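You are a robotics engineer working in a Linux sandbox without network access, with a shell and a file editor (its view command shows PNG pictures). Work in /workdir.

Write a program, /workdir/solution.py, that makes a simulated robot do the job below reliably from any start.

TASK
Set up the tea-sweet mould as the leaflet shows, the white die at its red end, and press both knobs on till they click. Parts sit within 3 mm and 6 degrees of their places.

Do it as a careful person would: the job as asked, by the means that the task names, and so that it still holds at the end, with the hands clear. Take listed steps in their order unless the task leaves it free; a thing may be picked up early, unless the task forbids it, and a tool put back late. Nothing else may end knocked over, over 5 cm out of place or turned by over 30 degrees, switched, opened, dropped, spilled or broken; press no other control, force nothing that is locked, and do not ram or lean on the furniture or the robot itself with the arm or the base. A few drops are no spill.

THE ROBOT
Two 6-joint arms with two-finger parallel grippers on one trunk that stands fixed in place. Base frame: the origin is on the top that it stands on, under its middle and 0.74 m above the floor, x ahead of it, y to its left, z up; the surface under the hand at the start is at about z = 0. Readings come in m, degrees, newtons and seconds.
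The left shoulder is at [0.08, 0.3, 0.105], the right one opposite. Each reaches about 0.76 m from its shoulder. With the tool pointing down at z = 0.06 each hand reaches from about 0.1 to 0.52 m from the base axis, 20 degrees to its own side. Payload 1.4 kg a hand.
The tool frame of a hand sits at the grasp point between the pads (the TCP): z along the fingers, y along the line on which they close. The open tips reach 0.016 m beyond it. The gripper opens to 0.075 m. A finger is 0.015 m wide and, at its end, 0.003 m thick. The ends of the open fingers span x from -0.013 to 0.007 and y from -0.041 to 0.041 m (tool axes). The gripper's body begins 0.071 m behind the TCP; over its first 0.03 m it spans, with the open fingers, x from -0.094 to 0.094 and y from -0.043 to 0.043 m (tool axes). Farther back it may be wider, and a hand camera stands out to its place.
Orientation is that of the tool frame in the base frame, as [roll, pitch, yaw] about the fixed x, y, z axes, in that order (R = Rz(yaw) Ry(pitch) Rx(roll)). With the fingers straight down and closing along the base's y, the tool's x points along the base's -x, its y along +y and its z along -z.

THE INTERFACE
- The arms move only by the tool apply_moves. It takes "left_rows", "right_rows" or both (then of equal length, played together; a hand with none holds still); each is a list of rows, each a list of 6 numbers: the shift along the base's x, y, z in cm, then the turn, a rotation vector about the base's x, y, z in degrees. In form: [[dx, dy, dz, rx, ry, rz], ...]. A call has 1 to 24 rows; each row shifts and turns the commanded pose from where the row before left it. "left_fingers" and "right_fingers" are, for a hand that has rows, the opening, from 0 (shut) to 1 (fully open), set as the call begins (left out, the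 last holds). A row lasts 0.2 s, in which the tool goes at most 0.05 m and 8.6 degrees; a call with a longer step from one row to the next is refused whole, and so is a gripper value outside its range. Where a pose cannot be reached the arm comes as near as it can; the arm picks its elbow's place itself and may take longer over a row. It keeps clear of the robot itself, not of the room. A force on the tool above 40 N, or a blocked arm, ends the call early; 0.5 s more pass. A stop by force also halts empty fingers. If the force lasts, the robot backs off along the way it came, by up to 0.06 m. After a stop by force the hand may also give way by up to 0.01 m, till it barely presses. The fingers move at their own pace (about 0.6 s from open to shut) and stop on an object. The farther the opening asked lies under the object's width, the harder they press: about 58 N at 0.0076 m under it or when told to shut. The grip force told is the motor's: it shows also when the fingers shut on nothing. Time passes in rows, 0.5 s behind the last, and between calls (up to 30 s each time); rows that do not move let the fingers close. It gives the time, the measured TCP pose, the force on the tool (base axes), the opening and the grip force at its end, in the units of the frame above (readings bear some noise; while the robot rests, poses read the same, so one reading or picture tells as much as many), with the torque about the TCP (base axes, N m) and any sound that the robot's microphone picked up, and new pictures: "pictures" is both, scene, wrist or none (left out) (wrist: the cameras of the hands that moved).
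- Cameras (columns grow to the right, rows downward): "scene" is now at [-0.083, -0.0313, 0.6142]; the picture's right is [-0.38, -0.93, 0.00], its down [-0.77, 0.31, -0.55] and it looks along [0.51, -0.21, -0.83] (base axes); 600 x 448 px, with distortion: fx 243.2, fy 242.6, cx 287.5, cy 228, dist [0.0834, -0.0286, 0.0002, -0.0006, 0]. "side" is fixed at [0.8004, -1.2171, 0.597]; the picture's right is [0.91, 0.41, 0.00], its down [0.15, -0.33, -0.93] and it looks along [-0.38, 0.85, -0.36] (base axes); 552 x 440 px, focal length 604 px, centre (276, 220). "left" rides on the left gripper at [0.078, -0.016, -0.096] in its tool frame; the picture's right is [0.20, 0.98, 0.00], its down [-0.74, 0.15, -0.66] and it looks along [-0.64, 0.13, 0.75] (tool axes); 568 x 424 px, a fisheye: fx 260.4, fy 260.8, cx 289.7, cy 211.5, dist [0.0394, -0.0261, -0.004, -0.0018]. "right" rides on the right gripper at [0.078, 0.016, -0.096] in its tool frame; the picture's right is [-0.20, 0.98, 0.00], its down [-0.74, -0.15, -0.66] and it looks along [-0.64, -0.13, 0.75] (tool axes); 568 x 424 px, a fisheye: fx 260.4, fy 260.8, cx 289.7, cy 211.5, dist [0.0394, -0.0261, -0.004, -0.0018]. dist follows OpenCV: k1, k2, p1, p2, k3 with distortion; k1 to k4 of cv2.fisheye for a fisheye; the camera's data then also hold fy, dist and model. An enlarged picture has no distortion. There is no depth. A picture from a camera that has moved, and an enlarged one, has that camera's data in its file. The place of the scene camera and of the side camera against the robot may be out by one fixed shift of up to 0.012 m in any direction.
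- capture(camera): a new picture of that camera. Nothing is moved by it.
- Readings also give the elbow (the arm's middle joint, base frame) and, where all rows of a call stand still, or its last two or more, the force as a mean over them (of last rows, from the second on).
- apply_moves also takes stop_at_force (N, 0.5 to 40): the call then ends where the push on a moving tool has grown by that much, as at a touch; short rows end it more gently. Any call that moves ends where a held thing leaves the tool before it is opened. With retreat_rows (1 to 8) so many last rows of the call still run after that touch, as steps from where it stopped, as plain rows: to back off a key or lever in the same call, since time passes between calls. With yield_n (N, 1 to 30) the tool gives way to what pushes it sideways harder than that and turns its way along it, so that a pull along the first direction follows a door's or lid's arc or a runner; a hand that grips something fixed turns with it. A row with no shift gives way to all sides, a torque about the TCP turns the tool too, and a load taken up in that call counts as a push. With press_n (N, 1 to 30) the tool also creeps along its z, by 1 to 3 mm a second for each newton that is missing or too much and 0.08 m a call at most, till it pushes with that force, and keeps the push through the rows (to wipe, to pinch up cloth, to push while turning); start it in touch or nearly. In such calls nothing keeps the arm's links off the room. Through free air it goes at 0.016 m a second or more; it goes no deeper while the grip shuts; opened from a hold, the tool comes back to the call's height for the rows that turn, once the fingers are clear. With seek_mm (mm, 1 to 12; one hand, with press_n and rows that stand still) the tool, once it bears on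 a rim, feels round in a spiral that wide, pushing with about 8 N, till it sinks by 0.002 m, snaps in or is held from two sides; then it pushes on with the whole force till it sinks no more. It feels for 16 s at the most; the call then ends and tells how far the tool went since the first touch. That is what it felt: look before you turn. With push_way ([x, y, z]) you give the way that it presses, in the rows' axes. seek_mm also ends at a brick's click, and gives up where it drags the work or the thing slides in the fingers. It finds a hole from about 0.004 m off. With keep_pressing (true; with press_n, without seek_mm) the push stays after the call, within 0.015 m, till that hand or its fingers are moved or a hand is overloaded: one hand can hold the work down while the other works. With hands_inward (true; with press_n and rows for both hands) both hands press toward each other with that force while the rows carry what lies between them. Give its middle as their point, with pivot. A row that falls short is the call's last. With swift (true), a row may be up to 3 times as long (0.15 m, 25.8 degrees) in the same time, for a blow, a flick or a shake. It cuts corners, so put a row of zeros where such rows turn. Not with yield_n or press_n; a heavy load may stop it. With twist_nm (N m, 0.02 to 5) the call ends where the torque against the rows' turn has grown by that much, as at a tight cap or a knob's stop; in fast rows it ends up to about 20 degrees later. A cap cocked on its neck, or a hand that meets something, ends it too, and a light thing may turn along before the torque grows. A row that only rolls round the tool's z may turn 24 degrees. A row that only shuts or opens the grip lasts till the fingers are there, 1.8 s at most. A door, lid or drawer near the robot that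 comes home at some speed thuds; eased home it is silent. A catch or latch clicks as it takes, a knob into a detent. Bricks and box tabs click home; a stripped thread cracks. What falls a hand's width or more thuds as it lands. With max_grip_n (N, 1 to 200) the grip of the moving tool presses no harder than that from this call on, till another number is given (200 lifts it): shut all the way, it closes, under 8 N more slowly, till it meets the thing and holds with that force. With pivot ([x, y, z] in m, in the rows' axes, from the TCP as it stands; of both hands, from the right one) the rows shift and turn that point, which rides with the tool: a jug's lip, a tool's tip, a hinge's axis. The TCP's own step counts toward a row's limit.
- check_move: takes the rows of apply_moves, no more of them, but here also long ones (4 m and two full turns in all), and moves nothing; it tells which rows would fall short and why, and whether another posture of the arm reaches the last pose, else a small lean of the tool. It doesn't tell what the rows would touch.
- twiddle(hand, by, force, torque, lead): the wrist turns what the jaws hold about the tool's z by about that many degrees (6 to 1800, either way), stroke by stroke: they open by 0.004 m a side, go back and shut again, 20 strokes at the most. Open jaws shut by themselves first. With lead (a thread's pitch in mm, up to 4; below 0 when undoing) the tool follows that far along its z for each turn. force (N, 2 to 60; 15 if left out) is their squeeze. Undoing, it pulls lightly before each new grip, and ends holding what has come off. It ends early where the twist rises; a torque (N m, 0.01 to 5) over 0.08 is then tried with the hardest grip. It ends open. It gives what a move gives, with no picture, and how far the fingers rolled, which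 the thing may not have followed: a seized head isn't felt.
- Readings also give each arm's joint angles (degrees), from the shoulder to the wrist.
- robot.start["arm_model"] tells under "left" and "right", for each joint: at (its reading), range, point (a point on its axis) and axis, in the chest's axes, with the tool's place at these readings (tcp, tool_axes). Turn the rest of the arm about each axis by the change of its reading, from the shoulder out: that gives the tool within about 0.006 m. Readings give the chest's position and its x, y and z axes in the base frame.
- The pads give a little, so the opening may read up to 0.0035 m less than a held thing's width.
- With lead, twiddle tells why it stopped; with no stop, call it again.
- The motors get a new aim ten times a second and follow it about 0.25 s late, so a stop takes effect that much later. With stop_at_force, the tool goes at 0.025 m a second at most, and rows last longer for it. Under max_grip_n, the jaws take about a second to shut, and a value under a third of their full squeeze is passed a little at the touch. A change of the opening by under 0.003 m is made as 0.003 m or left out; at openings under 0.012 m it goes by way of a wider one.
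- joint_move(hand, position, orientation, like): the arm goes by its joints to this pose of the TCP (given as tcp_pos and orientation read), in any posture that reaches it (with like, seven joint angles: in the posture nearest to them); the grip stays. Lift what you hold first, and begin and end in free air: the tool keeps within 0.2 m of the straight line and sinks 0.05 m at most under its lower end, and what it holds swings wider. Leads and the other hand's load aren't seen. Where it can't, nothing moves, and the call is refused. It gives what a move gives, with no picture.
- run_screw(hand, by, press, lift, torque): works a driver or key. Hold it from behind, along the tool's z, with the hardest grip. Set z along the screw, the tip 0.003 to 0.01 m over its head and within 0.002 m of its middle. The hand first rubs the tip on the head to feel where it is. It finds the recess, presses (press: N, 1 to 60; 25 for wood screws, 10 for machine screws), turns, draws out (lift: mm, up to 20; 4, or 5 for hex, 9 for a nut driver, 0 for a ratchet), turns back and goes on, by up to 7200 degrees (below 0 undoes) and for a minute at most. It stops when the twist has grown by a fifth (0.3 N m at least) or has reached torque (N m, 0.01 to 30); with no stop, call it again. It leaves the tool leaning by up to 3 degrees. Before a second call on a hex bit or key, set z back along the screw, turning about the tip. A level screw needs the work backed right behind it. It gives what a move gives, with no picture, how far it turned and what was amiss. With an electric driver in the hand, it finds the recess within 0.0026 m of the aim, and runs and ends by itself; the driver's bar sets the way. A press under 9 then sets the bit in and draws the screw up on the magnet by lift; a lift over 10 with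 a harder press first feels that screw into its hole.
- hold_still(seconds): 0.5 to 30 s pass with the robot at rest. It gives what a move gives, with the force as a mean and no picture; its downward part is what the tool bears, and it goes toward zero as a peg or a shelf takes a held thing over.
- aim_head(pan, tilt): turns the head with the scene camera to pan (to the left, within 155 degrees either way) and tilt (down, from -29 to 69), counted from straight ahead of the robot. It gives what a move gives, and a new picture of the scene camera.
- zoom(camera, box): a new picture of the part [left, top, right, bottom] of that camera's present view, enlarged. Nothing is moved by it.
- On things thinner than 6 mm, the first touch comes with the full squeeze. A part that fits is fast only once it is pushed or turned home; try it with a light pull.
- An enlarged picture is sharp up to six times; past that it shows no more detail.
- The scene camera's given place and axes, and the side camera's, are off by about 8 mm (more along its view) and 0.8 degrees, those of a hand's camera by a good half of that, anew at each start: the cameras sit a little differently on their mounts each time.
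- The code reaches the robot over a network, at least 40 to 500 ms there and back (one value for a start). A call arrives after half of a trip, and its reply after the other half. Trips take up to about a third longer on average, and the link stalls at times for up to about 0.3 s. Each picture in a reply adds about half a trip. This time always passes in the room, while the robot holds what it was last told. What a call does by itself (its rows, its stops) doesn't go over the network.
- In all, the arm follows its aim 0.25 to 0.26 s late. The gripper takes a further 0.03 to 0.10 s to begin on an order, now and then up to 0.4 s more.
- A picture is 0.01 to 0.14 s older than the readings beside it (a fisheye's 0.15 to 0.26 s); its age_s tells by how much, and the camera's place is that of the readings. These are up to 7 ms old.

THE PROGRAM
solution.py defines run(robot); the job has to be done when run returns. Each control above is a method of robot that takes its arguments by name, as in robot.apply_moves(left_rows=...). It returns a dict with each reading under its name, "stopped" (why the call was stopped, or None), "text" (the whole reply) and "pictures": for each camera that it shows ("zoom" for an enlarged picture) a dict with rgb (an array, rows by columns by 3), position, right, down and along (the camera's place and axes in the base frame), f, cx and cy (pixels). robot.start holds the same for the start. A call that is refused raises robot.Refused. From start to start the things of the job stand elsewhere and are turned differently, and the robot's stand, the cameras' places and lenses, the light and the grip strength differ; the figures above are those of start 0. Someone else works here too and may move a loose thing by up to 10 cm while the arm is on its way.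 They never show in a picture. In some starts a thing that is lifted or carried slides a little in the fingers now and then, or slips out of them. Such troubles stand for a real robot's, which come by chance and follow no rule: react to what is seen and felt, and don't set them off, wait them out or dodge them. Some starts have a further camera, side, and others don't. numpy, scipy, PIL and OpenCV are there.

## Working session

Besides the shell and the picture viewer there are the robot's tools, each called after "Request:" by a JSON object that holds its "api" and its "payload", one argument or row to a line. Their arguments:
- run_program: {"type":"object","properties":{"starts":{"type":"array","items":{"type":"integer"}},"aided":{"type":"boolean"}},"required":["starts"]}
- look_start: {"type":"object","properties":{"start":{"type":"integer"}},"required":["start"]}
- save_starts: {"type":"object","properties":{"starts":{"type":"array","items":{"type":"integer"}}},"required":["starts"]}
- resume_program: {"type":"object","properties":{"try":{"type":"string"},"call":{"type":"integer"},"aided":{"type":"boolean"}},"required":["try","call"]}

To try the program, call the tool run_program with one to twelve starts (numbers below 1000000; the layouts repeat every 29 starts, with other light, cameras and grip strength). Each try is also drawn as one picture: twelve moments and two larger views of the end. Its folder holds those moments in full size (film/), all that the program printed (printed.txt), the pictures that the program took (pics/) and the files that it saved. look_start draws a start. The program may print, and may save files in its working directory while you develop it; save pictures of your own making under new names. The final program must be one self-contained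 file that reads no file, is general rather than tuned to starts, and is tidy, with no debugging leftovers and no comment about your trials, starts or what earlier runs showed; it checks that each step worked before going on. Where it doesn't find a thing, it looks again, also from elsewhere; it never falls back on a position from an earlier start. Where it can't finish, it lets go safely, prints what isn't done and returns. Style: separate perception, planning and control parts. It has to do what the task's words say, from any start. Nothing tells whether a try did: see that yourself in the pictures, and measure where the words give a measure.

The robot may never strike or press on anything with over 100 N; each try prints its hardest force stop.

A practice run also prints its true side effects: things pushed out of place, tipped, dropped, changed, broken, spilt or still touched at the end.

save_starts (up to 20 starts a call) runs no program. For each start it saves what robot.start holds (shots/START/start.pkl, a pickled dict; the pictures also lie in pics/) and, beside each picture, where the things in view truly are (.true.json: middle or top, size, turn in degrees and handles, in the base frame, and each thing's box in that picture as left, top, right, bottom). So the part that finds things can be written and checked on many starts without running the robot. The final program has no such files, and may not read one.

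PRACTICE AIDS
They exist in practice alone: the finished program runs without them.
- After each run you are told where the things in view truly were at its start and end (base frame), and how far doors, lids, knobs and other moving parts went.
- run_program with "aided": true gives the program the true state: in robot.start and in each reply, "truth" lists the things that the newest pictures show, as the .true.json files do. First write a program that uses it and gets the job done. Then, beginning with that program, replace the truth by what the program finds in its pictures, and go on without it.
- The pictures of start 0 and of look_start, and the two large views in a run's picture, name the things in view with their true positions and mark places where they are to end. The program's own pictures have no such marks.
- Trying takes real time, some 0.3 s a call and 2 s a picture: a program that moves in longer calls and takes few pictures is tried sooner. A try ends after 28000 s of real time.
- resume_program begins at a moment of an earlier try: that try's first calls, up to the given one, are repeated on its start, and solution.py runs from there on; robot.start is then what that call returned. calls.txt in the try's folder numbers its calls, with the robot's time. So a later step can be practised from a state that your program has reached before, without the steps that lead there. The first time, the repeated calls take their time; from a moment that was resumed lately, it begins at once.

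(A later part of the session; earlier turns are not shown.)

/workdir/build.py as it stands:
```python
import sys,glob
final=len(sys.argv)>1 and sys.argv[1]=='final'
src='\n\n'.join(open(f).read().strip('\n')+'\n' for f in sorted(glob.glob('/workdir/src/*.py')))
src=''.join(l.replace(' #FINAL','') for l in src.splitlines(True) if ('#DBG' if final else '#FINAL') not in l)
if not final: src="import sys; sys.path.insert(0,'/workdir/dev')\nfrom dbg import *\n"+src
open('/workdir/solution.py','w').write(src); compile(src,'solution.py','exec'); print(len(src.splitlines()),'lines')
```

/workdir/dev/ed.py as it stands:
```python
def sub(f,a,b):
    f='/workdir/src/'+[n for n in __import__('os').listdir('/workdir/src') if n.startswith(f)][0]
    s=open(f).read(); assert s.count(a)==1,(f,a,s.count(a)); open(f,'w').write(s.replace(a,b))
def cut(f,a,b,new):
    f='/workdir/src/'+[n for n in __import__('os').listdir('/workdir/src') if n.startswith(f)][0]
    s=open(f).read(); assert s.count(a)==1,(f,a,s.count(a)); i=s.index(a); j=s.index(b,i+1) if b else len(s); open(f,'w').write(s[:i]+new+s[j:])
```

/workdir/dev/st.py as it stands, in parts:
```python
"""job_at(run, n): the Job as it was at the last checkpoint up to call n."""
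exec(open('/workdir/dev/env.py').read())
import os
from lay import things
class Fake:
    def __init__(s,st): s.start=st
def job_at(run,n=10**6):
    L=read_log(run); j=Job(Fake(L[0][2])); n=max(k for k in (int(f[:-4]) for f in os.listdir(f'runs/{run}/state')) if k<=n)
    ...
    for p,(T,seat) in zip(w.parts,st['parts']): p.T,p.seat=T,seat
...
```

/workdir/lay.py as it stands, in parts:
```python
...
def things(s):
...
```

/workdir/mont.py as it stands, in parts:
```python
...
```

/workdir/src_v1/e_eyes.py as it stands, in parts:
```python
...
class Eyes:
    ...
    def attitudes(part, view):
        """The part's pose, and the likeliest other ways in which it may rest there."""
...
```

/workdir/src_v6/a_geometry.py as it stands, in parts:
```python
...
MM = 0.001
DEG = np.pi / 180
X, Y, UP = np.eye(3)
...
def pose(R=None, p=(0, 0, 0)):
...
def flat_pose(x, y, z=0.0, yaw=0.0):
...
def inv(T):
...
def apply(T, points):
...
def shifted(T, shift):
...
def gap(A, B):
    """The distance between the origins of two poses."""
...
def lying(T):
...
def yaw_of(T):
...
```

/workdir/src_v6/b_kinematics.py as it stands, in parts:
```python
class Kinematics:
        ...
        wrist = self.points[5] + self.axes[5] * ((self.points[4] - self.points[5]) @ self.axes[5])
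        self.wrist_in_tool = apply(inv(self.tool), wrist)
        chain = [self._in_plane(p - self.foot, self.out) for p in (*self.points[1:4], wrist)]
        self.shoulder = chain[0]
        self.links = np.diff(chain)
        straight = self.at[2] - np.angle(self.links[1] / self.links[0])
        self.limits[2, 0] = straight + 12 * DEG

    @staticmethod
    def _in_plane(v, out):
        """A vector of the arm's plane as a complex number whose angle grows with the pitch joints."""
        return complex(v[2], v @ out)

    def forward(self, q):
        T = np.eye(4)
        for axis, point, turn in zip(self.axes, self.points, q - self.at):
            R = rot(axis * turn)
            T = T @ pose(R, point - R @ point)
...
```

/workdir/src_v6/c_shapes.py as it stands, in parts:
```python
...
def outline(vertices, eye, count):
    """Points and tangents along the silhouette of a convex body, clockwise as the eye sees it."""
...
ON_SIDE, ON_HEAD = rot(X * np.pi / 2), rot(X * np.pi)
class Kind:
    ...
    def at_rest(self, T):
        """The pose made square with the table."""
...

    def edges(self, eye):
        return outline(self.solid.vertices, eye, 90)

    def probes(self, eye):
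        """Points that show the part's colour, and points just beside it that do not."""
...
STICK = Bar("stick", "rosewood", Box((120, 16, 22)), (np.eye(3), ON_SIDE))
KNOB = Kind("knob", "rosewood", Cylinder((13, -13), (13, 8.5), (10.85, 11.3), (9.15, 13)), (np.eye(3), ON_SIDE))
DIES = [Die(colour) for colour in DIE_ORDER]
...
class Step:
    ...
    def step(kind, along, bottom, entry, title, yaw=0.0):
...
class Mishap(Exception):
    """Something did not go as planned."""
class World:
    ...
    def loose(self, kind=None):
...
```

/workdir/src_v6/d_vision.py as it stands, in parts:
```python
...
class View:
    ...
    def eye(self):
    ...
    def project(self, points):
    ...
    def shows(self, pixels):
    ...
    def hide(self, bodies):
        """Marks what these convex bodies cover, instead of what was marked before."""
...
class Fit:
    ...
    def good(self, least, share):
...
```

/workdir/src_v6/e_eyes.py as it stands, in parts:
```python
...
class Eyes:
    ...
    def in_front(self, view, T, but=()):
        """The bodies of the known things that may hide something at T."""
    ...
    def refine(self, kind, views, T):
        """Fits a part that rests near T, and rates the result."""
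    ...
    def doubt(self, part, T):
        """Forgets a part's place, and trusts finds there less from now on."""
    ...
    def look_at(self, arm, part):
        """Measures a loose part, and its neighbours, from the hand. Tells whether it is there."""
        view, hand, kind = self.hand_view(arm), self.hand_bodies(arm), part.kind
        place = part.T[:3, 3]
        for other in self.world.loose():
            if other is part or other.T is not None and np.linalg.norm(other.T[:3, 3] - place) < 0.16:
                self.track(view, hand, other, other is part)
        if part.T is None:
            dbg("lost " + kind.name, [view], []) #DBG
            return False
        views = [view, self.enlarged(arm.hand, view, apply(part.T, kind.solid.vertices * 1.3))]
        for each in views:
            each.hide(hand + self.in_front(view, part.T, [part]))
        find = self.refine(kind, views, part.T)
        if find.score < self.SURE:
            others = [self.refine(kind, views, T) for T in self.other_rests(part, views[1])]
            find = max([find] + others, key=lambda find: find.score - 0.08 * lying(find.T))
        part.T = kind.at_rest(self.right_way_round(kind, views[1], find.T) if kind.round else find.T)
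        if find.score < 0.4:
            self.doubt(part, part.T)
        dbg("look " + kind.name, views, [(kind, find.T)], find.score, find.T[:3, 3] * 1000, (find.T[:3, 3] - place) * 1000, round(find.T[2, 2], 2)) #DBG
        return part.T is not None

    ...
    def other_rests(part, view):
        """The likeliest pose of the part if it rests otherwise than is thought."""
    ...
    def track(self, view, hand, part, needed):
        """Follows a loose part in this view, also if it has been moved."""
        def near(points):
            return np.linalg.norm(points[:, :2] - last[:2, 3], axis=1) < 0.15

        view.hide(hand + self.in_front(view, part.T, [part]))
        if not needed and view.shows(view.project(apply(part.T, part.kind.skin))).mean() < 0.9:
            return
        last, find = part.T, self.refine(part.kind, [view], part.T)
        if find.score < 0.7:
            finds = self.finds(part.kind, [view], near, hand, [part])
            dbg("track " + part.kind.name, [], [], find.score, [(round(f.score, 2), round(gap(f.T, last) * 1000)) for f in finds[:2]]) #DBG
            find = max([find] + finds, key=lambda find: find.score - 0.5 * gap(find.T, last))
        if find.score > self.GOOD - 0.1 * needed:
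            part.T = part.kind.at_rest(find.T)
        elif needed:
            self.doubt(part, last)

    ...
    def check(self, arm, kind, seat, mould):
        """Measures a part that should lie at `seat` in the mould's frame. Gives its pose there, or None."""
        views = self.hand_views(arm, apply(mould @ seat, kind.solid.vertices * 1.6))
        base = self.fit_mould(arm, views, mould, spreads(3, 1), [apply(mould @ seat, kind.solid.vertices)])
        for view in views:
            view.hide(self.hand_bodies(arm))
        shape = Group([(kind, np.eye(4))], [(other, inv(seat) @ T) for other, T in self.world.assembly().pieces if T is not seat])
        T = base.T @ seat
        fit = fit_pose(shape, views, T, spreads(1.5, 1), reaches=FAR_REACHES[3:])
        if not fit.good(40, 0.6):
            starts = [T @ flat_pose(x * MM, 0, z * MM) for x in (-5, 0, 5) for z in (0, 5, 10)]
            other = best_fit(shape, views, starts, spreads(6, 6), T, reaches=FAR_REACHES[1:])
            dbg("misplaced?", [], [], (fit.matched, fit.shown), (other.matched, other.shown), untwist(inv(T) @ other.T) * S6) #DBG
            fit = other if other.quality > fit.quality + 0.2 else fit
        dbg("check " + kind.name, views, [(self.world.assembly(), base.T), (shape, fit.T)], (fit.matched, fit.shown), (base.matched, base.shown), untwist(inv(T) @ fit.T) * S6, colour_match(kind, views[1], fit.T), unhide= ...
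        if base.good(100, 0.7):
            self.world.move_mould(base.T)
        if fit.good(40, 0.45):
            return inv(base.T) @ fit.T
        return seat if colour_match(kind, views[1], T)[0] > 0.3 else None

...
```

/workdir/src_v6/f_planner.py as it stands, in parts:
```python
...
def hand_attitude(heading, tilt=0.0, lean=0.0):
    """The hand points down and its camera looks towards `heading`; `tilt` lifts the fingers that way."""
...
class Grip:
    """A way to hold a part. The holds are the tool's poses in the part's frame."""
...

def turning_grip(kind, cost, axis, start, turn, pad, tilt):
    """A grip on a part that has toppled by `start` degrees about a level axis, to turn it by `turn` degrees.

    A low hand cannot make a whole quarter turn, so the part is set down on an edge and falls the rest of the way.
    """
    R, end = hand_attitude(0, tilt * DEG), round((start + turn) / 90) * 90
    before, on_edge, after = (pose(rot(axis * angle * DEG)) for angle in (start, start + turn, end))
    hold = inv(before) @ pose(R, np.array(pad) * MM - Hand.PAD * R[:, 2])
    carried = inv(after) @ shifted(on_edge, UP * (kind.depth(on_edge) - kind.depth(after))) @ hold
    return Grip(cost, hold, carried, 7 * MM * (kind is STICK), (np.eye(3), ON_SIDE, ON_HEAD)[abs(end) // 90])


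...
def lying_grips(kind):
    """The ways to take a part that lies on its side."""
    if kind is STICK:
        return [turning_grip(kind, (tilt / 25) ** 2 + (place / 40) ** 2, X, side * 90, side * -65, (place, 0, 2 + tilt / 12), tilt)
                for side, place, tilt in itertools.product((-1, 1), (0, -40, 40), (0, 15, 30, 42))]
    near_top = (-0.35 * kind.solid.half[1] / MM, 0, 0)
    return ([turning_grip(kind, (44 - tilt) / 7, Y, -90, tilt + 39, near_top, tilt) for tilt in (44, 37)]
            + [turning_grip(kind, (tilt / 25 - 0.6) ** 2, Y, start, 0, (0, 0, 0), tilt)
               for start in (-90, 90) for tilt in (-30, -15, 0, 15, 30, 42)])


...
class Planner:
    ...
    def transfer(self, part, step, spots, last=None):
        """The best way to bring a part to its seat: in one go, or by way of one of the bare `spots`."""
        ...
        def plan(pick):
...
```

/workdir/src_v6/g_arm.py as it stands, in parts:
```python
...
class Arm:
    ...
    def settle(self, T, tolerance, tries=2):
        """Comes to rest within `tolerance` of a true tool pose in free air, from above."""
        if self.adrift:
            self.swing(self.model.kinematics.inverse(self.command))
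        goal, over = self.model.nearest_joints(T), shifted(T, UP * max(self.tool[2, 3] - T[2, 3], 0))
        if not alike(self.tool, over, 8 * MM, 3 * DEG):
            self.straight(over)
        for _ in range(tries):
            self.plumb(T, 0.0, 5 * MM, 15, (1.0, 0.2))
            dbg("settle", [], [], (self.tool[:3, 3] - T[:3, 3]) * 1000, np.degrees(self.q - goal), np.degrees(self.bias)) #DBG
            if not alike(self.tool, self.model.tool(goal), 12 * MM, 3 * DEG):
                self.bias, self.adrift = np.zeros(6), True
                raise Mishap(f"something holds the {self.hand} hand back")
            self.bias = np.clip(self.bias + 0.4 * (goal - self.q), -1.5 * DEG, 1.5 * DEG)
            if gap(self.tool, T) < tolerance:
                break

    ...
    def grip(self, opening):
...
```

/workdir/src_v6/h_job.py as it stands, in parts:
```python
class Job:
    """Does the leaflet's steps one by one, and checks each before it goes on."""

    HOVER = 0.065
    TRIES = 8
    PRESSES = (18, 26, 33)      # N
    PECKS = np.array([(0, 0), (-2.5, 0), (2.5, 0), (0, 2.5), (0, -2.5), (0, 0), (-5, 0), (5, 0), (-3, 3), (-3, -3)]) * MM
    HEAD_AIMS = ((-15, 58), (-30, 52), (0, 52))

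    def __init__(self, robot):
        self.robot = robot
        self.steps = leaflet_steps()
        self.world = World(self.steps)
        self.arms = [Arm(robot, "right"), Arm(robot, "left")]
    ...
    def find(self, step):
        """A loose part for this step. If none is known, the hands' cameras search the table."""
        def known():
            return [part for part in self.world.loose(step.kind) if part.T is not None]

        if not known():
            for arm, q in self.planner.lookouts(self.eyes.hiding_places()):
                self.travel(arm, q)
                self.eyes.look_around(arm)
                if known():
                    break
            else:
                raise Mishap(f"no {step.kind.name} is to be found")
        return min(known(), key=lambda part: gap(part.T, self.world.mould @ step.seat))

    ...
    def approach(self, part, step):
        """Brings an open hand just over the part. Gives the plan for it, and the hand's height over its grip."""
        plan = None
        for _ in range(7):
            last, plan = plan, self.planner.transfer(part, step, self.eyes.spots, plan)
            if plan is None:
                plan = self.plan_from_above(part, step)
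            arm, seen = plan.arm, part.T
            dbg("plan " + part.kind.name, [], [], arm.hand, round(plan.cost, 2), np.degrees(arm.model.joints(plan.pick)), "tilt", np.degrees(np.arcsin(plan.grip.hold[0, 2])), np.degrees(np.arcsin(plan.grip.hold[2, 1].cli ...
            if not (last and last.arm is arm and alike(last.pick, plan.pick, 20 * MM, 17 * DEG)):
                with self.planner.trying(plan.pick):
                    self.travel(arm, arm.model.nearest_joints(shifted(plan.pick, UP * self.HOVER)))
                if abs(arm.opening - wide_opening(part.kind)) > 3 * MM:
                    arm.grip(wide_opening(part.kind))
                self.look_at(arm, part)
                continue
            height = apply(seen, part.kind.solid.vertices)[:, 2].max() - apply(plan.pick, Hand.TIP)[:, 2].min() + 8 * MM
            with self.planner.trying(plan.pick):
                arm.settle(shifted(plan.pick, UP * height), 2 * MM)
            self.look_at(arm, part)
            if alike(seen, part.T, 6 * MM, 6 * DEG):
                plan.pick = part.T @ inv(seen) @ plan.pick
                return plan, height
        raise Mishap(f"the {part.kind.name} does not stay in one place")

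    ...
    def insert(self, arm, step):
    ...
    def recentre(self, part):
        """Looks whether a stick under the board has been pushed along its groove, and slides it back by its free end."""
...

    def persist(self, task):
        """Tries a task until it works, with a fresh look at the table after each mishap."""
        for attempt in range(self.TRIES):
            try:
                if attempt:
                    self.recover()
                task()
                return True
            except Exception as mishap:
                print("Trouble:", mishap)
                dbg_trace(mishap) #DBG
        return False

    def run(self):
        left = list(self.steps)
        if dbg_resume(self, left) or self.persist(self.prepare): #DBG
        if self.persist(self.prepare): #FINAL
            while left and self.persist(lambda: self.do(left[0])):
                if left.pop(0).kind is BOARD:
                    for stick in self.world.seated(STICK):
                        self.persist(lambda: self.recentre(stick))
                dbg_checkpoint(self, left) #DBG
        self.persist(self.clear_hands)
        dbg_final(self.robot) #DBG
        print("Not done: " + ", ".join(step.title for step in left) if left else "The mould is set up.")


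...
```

```bash
cd /workdir/dev && cat > e50.py <<'EOF'
from ed import *
sub('e_','''        place = part.T[:3, 3]
        for other in self.world.loose():''','''        place = part.T[:3, 3]
        if kind.round and self.in_sight(view, hand, part) < 0.45:      # its neighbours hide it, so the last look stands
            return True
        for other in self.world.loose():''')
cut('e_','''            others = [self.refine(kind, views, T) for T in self.other_rests(part, views[1])]''','''    @staticmethod
    def right_way_round''','''            others = [self.refine(kind, views, T) for T in kind.attitudes(part.T)]
            find = max([find] + others, key=lambda find: find.score - 0.03 * lying(find.T))
        part.T = kind.at_rest(self.right_way_round(kind, views[1], find.T) if kind.round else find.T)
        if find.score > self.SURE:
            self.decoys = [(decoy, T) for decoy, T in self.decoys if gap(T, find.T) > 0.03]
        elif find.score < 0.4:
            self.doubt(part, part.T)
        dbg("look " + kind.name, views, [(kind, find.T)], find.score, find.T[:3, 3] * 1000, (find.T[:3, 3] - place) * 1000, round(find.T[2, 2], 2)) #DBG
        return part.T is not None

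    def in_sight(self, view, hand, part):
        """Hides in the view what is in front of the part, and gives the share of the part that is left."""
        view.hide(hand + self.in_front(view, part.T, [part]))
        return view.shows(view.project(apply(part.T, part.kind.skin))).mean()

''')
sub('e_','''        view.hide(hand + self.in_front(view, part.T, [part]))
        if not needed and view.shows(view.project(apply(part.T, part.kind.skin))).mean() < 0.9:
            return''','''        if self.in_sight(view, hand, part) < 0.9 and not needed:
            return''')
sub('c_','''    def edges(self, eye):
        return outline(self.solid.vertices, eye, 90)

    def probes''','''    def attitudes(self, T):
        """Poses at the place of T in all the ways that the part may have come to rest."""
        place = flat_pose(*T[:3, 3], yaw_of(T))
        return [place @ turn @ pose(rest) for rest in self.rests for turn in (self.turns[::2] if lying(rest) else self.turns[:1])]

    def edges(self, eye):
        return outline(self.solid.vertices, eye, 90)

    def probes''')
sub('e_','''        if not fit.good(40, 0.6):
            starts = [T @ flat''','''        if not fit.good(25, 0.6):
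            starts = [T @ flat''')
sub('e_','''        if fit.good(40, 0.45):
            return inv(base.T) @ fit.T''','''        if fit.good(25, 0.45):
            return inv(base.T) @ fit.T''')
sub('h_','''            else:
                raise Mishap(f"no {step.kind.name} is to be found")''','''            else:
                self.eyes.decoys.clear()
                raise Mishap(f"no {step.kind.name} is to be found")''')
sub('h_','''                arm.settle(shifted(plan.pick, UP * height), 2 * MM)
            self.look_at(arm, part)
''','''                arm.settle(shifted(plan.pick, UP * height), 2 * MM)
                self.look_at(arm, part)
''')
sub('h_','''    def persist(self, task):''','''    def persist(self, task, tries=8):''')
sub('h_','''range(self.TRIES)''','''range(tries)''')
sub('h_','''    TRIES = 8\n''','')
sub('h_','''self.persist(lambda: self.recentre(stick))''','''self.persist(lambda: self.recentre(stick), 3)''')
sub('f_','''def turning_grip(kind, cost, axis, start, turn, pad, tilt):''','''def turning_grip(kind, cost, axis, start, turn, pad, tilt, heading=0):''')
sub('f_','''hand_attitude(0, tilt * DEG), round((start + turn)''','''hand_attitude(heading * DEG, tilt * DEG), round((start + turn)''')
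sub('f_','''    return Grip(cost, hold, carried, 7 * MM * (kind is STICK), (np.eye(3)''','''    askew = np.ptp(kind.solid.vertices @ hold[:3, 1]) - kind.width + MM * (kind is STICK)
    return Grip(cost, hold, carried, askew, (np.eye(3)''')
sub('f_','''            + [turning_grip(kind, (tilt / 25 - 0.6) ** 2, Y, start, 0, (0, 0, 0), tilt)
               for start in (-90, 90) for tilt in (-30, -15, 0, 15, 30, 42)])''','''            + [turning_grip(kind, (tilt / 25 - 0.6) ** 2 + heading / 45, Y, start, 0, (0, 0, 0), tilt, heading)
               for start, heading, tilt in itertools.product((-90, 90), (0, 90), (-44, -30, -15, 0, 15, 30, 42))])''')
EOF
python e50.py && cd .. && cat > dev/q2.py <<'EOF'
exec(open('/workdir/dev/st.py').read())
job,steps,L=job_at('020_start213')
k=job.world.loose(KNOB)[0]
for yaw in range(0,360,30):
    k.T=flat_pose(.176,-.314,.013,yaw*DEG)@pose(ON_SIDE); t0=time.time()
    p=job.planner.transfer(k,steps[0],job.eyes.spots)
    print(yaw,p and (p.arm.hand,round(p.cost,1),p.grip.hold[:3,1],p.grip.askew,p.spot[:3,3]),'%.1f'%(time.time()-t0))
print([round(g.askew*1000,1) for g in lying_grips(STICK)][:3],[round(g.askew*1000,1) for g in lying_grips(DIES[0])])
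EOF
python dev/q2.py
```

```text
0 ('right', 4.8, array([0., 1., 0.]), 0.0, array([ 0.15, -0.6 ,  0.01])) 0.8
30 ('right', 5.0, array([0., 1., 0.]), 0.0, array([ 0.15, -0.6 ,  0.01])) 0.4
60 None 0.3
90 ('right', 3.8, array([-0.,  0.,  1.]), 5.566799579630882e-05, array([ 0.15, -0.6 ,  0.01])) 3.1
120 ('right', 4.6, array([-0.,  0.,  1.]), 5.566799579630882e-05, array([ 0.15, -0.6 ,  0.01])) 3.0
150 None 0.3
180 ('right', 2.7, array([0., 1., 0.]), 0.0, array([ 0.15, -0.6 ,  0.01])) 1.5
210 ('right', 3.0, array([0., 1., 0.]), 0.0, array([ 0.15, -0.6 ,  0.01])) 0.7
240 None 0.3
270 ('right', 3.8, array([-0.,  0., -1.]), 5.566799579630882e-05, array([ 0.15, -0.6 ,  0.01])) 2.9
300 ('right', 4.6, array([-0.,  0., -1.]), 5.566799579630882e-05, array([ 0.15, -0.6 ,  0.01])) 2.9
330 None 0.3
[7.0, 7.0, 7.0] [0.0, -0.0, 0.0, 0.0, -0.0, 0.0, 0.0, 0.0, 0.0, 9.8, 9.8, 9.8, 9.8, 9.8, 9.8, 9.8, 0.0, 0.0, -0.0, 0.0, 0.0, 0.0, 0.0, 9.8, 9.8, 9.8, 9.8, 9.8, 9.8, 9.8]
```

```bash
cd /workdir/dev && python - <<'EOF'
from ed import *
sub('f_','''(tilt / 25 - 0.6) ** 2 + heading / 45, Y''','''(tilt / 25 - 0.6) ** 2 + (heading != 0) * 2, Y''')
sub('f_','''(0, 90), (-44,''','''(0, -25, 25, 90), (-44,''')
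EOF
cd .. && python dev/q2.py | head -12; python build.py; ls shots/4/pics shots/62/pics; python - <<'EOF'
import sys; sys.path.insert(0,'/workdir')
from lay import things
for s in (4,62):
    print(s)
    for t in things(s): print('  ',t['name'],t['centre'],t['yaw'],t.get('size'))
EOF
python mont.py v/m.png 2 1.0 shots/4/pics/000_scene.png shots/62/pics/000_scene.png $(ls shots/4/pics/*side.png shots/62/pics/*side.png 2>/dev/null)
```

```text
0 ('right', 4.8, array([0., 1., 0.]), 0.0, array([ 0.15, -0.6 ,  0.01])) 0.9
30 ('right', 5.0, array([0., 1., 0.]), 0.0, array([ 0.15, -0.6 ,  0.01])) 1.0
60 ('right', 6.2, array([0.  , 0.91, 0.42]), 0.006655510748095325, array([ 0.15, -0.6 ,  0.01])) 0.6
90 ('right', 3.8, array([-0.,  0.,  1.]), 5.566799579630882e-05, array([ 0.15, -0.6 ,  0.01])) 3.1
120 ('right', 4.6, array([-0.,  0.,  1.]), 5.566799579630882e-05, array([ 0.15, -0.6 ,  0.01])) 3.1
150 ('right', 4.8, array([-0.  ,  0.91,  0.42]), 0.006655510748095325, array([ 0.15, -0.6 ,  0.01])) 1.4
180 ('right', 2.7, array([0., 1., 0.]), 0.0, array([ 0.15, -0.6 ,  0.01])) 1.6
210 ('right', 3.0, array([0., 1., 0.]), 0.0, array([ 0.15, -0.6 ,  0.01])) 1.6
240 ('right', 5.4, array([ 0.  ,  0.91, -0.42]), 0.006655510748095325, array([ 0.15, -0.6 ,  0.01])) 0.8
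270 ('right', 3.8, array([-0.,  0., -1.]), 5.566799579630882e-05, array([ 0.15, -0.6 ,  0.01])) 3.1
300 ('right', 4.6, array([-0.,  0., -1.]), 5.566799579630882e-05, array([ 0.15, -0.6 ,  0.01])) 3.1
330 ('right', 5.1, array([-0.  ,  0.91,  0.42]), 0.006655510748095325, array([ 0.15, -0.6 ,  0.01])) 1.3
2202 lines
shots/4/pics:
000_left.json
000_left.png
000_left.true.json
000_right.json
000_right.png
000_right.true.json
000_scene.json
000_scene.png
000_scene.true.json
000_side.json
000_side.png
000_side.true.json

shots/62/pics:
000_left.json
000_left.png
000_left.true.json
000_right.json
000_right.png
000_right.true.json
000_scene.json
000_scene.png
000_scene.true.json
000_side.json
000_side.png
000_side.true.json
4
   black flower die [0.157, 0.078, 0.027] -44.0 [0.028, 0.028, 0.039]
   blue flower die [0.237, 0.102, 0.027] -11.0 [0.028, 0.028, 0.039]
   die tray [0.18, 0.056, 0.006] -44.0 [0.15, 0.2, 0.011]
   fittings tray [0.622, -0.354, 0.006] -45.0 [0.16, 0.2, 0.011]
   green flower die [0.312, 0.098, 0.02] -143.0 [0.028, 0.028, 0.039]
   pink flower die [0.16, -0.011, 0.027] -44.0 [0.028, 0.028, 0.039]
   rest stick [0.629, -0.346, 0.018] 45.0 [0.016, 0.12, 0.022]
   rest stick [0.814, -0.297, 0.011] -153.0 [0.016, 0.12, 0.022]
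   six-hole board [0.479, -0.086, 0.01] -41.0 [0.356, 0.054, 0.02]
   sweet mould base [0.369, -0.166, 0.038] -45.0 [0.38, 0.08, 0.076]
   tea-sweet mould leaflet [0.579, 0.073, 0.133] -45.0 [0.42, 0.193, 0.265]
   white flower die [0.203, 0.034, 0.027] -44.0 [0.028, 0.028, 0.039]
   wooden knob [0.43, -0.376, 0.013] -143.0 [0.026, 0.026, 0.026]
   wooden knob [0.539, -0.363, 0.02] -19.0 [0.026, 0.026, 0.026]
   yellow flower die [0.114, 0.033, 0.027] -44.0 [0.028, 0.028, 0.039]
62
   black flower die [0.157, 0.078, 0.027] -44.0 [0.028, 0.028, 0.039]
   blue flower die [0.237, 0.102, 0.027] -11.0 [0.028, 0.028, 0.039]
   die tray [0.18, 0.056, 0.006] -44.0 [0.15, 0.2, 0.011]
   fittings tray [0.622, -0.354, 0.006] -45.0 [0.16, 0.2, 0.011]
   green flower die [0.312, 0.098, 0.02] -143.0 [0.028, 0.028, 0.039]
   pink flower die [0.16, -0.011, 0.027] -44.0 [0.028, 0.028, 0.039]
   rest stick [0.629, -0.346, 0.018] 45.0 [0.016, 0.12, 0.022]
   rest stick [0.814, -0.297, 0.011] -153.0 [0.016, 0.12, 0.022]
   six-hole board [0.479, -0.086, 0.01] -41.0 [0.356, 0.054, 0.02]
   sweet mould base [0.369, -0.166, 0.038] -45.0 [0.38, 0.08, 0.076]
   tea-sweet mould leaflet [0.581, 0.066, 0.133] -45.0 [0.42, 0.193, 0.265]
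   white flower die [0.203, 0.034, 0.027] -44.0 [0.028, 0.028, 0.039]
   wooden knob [0.43, -0.376, 0.013] -143.0 [0.026, 0.026, 0.026]
   wooden knob [0.539, -0.363, 0.02] -19.0 [0.026, 0.026, 0.026]
   yellow flower die [0.114, 0.033, 0.027] -44.0 [0.028, 0.028, 0.039]
```

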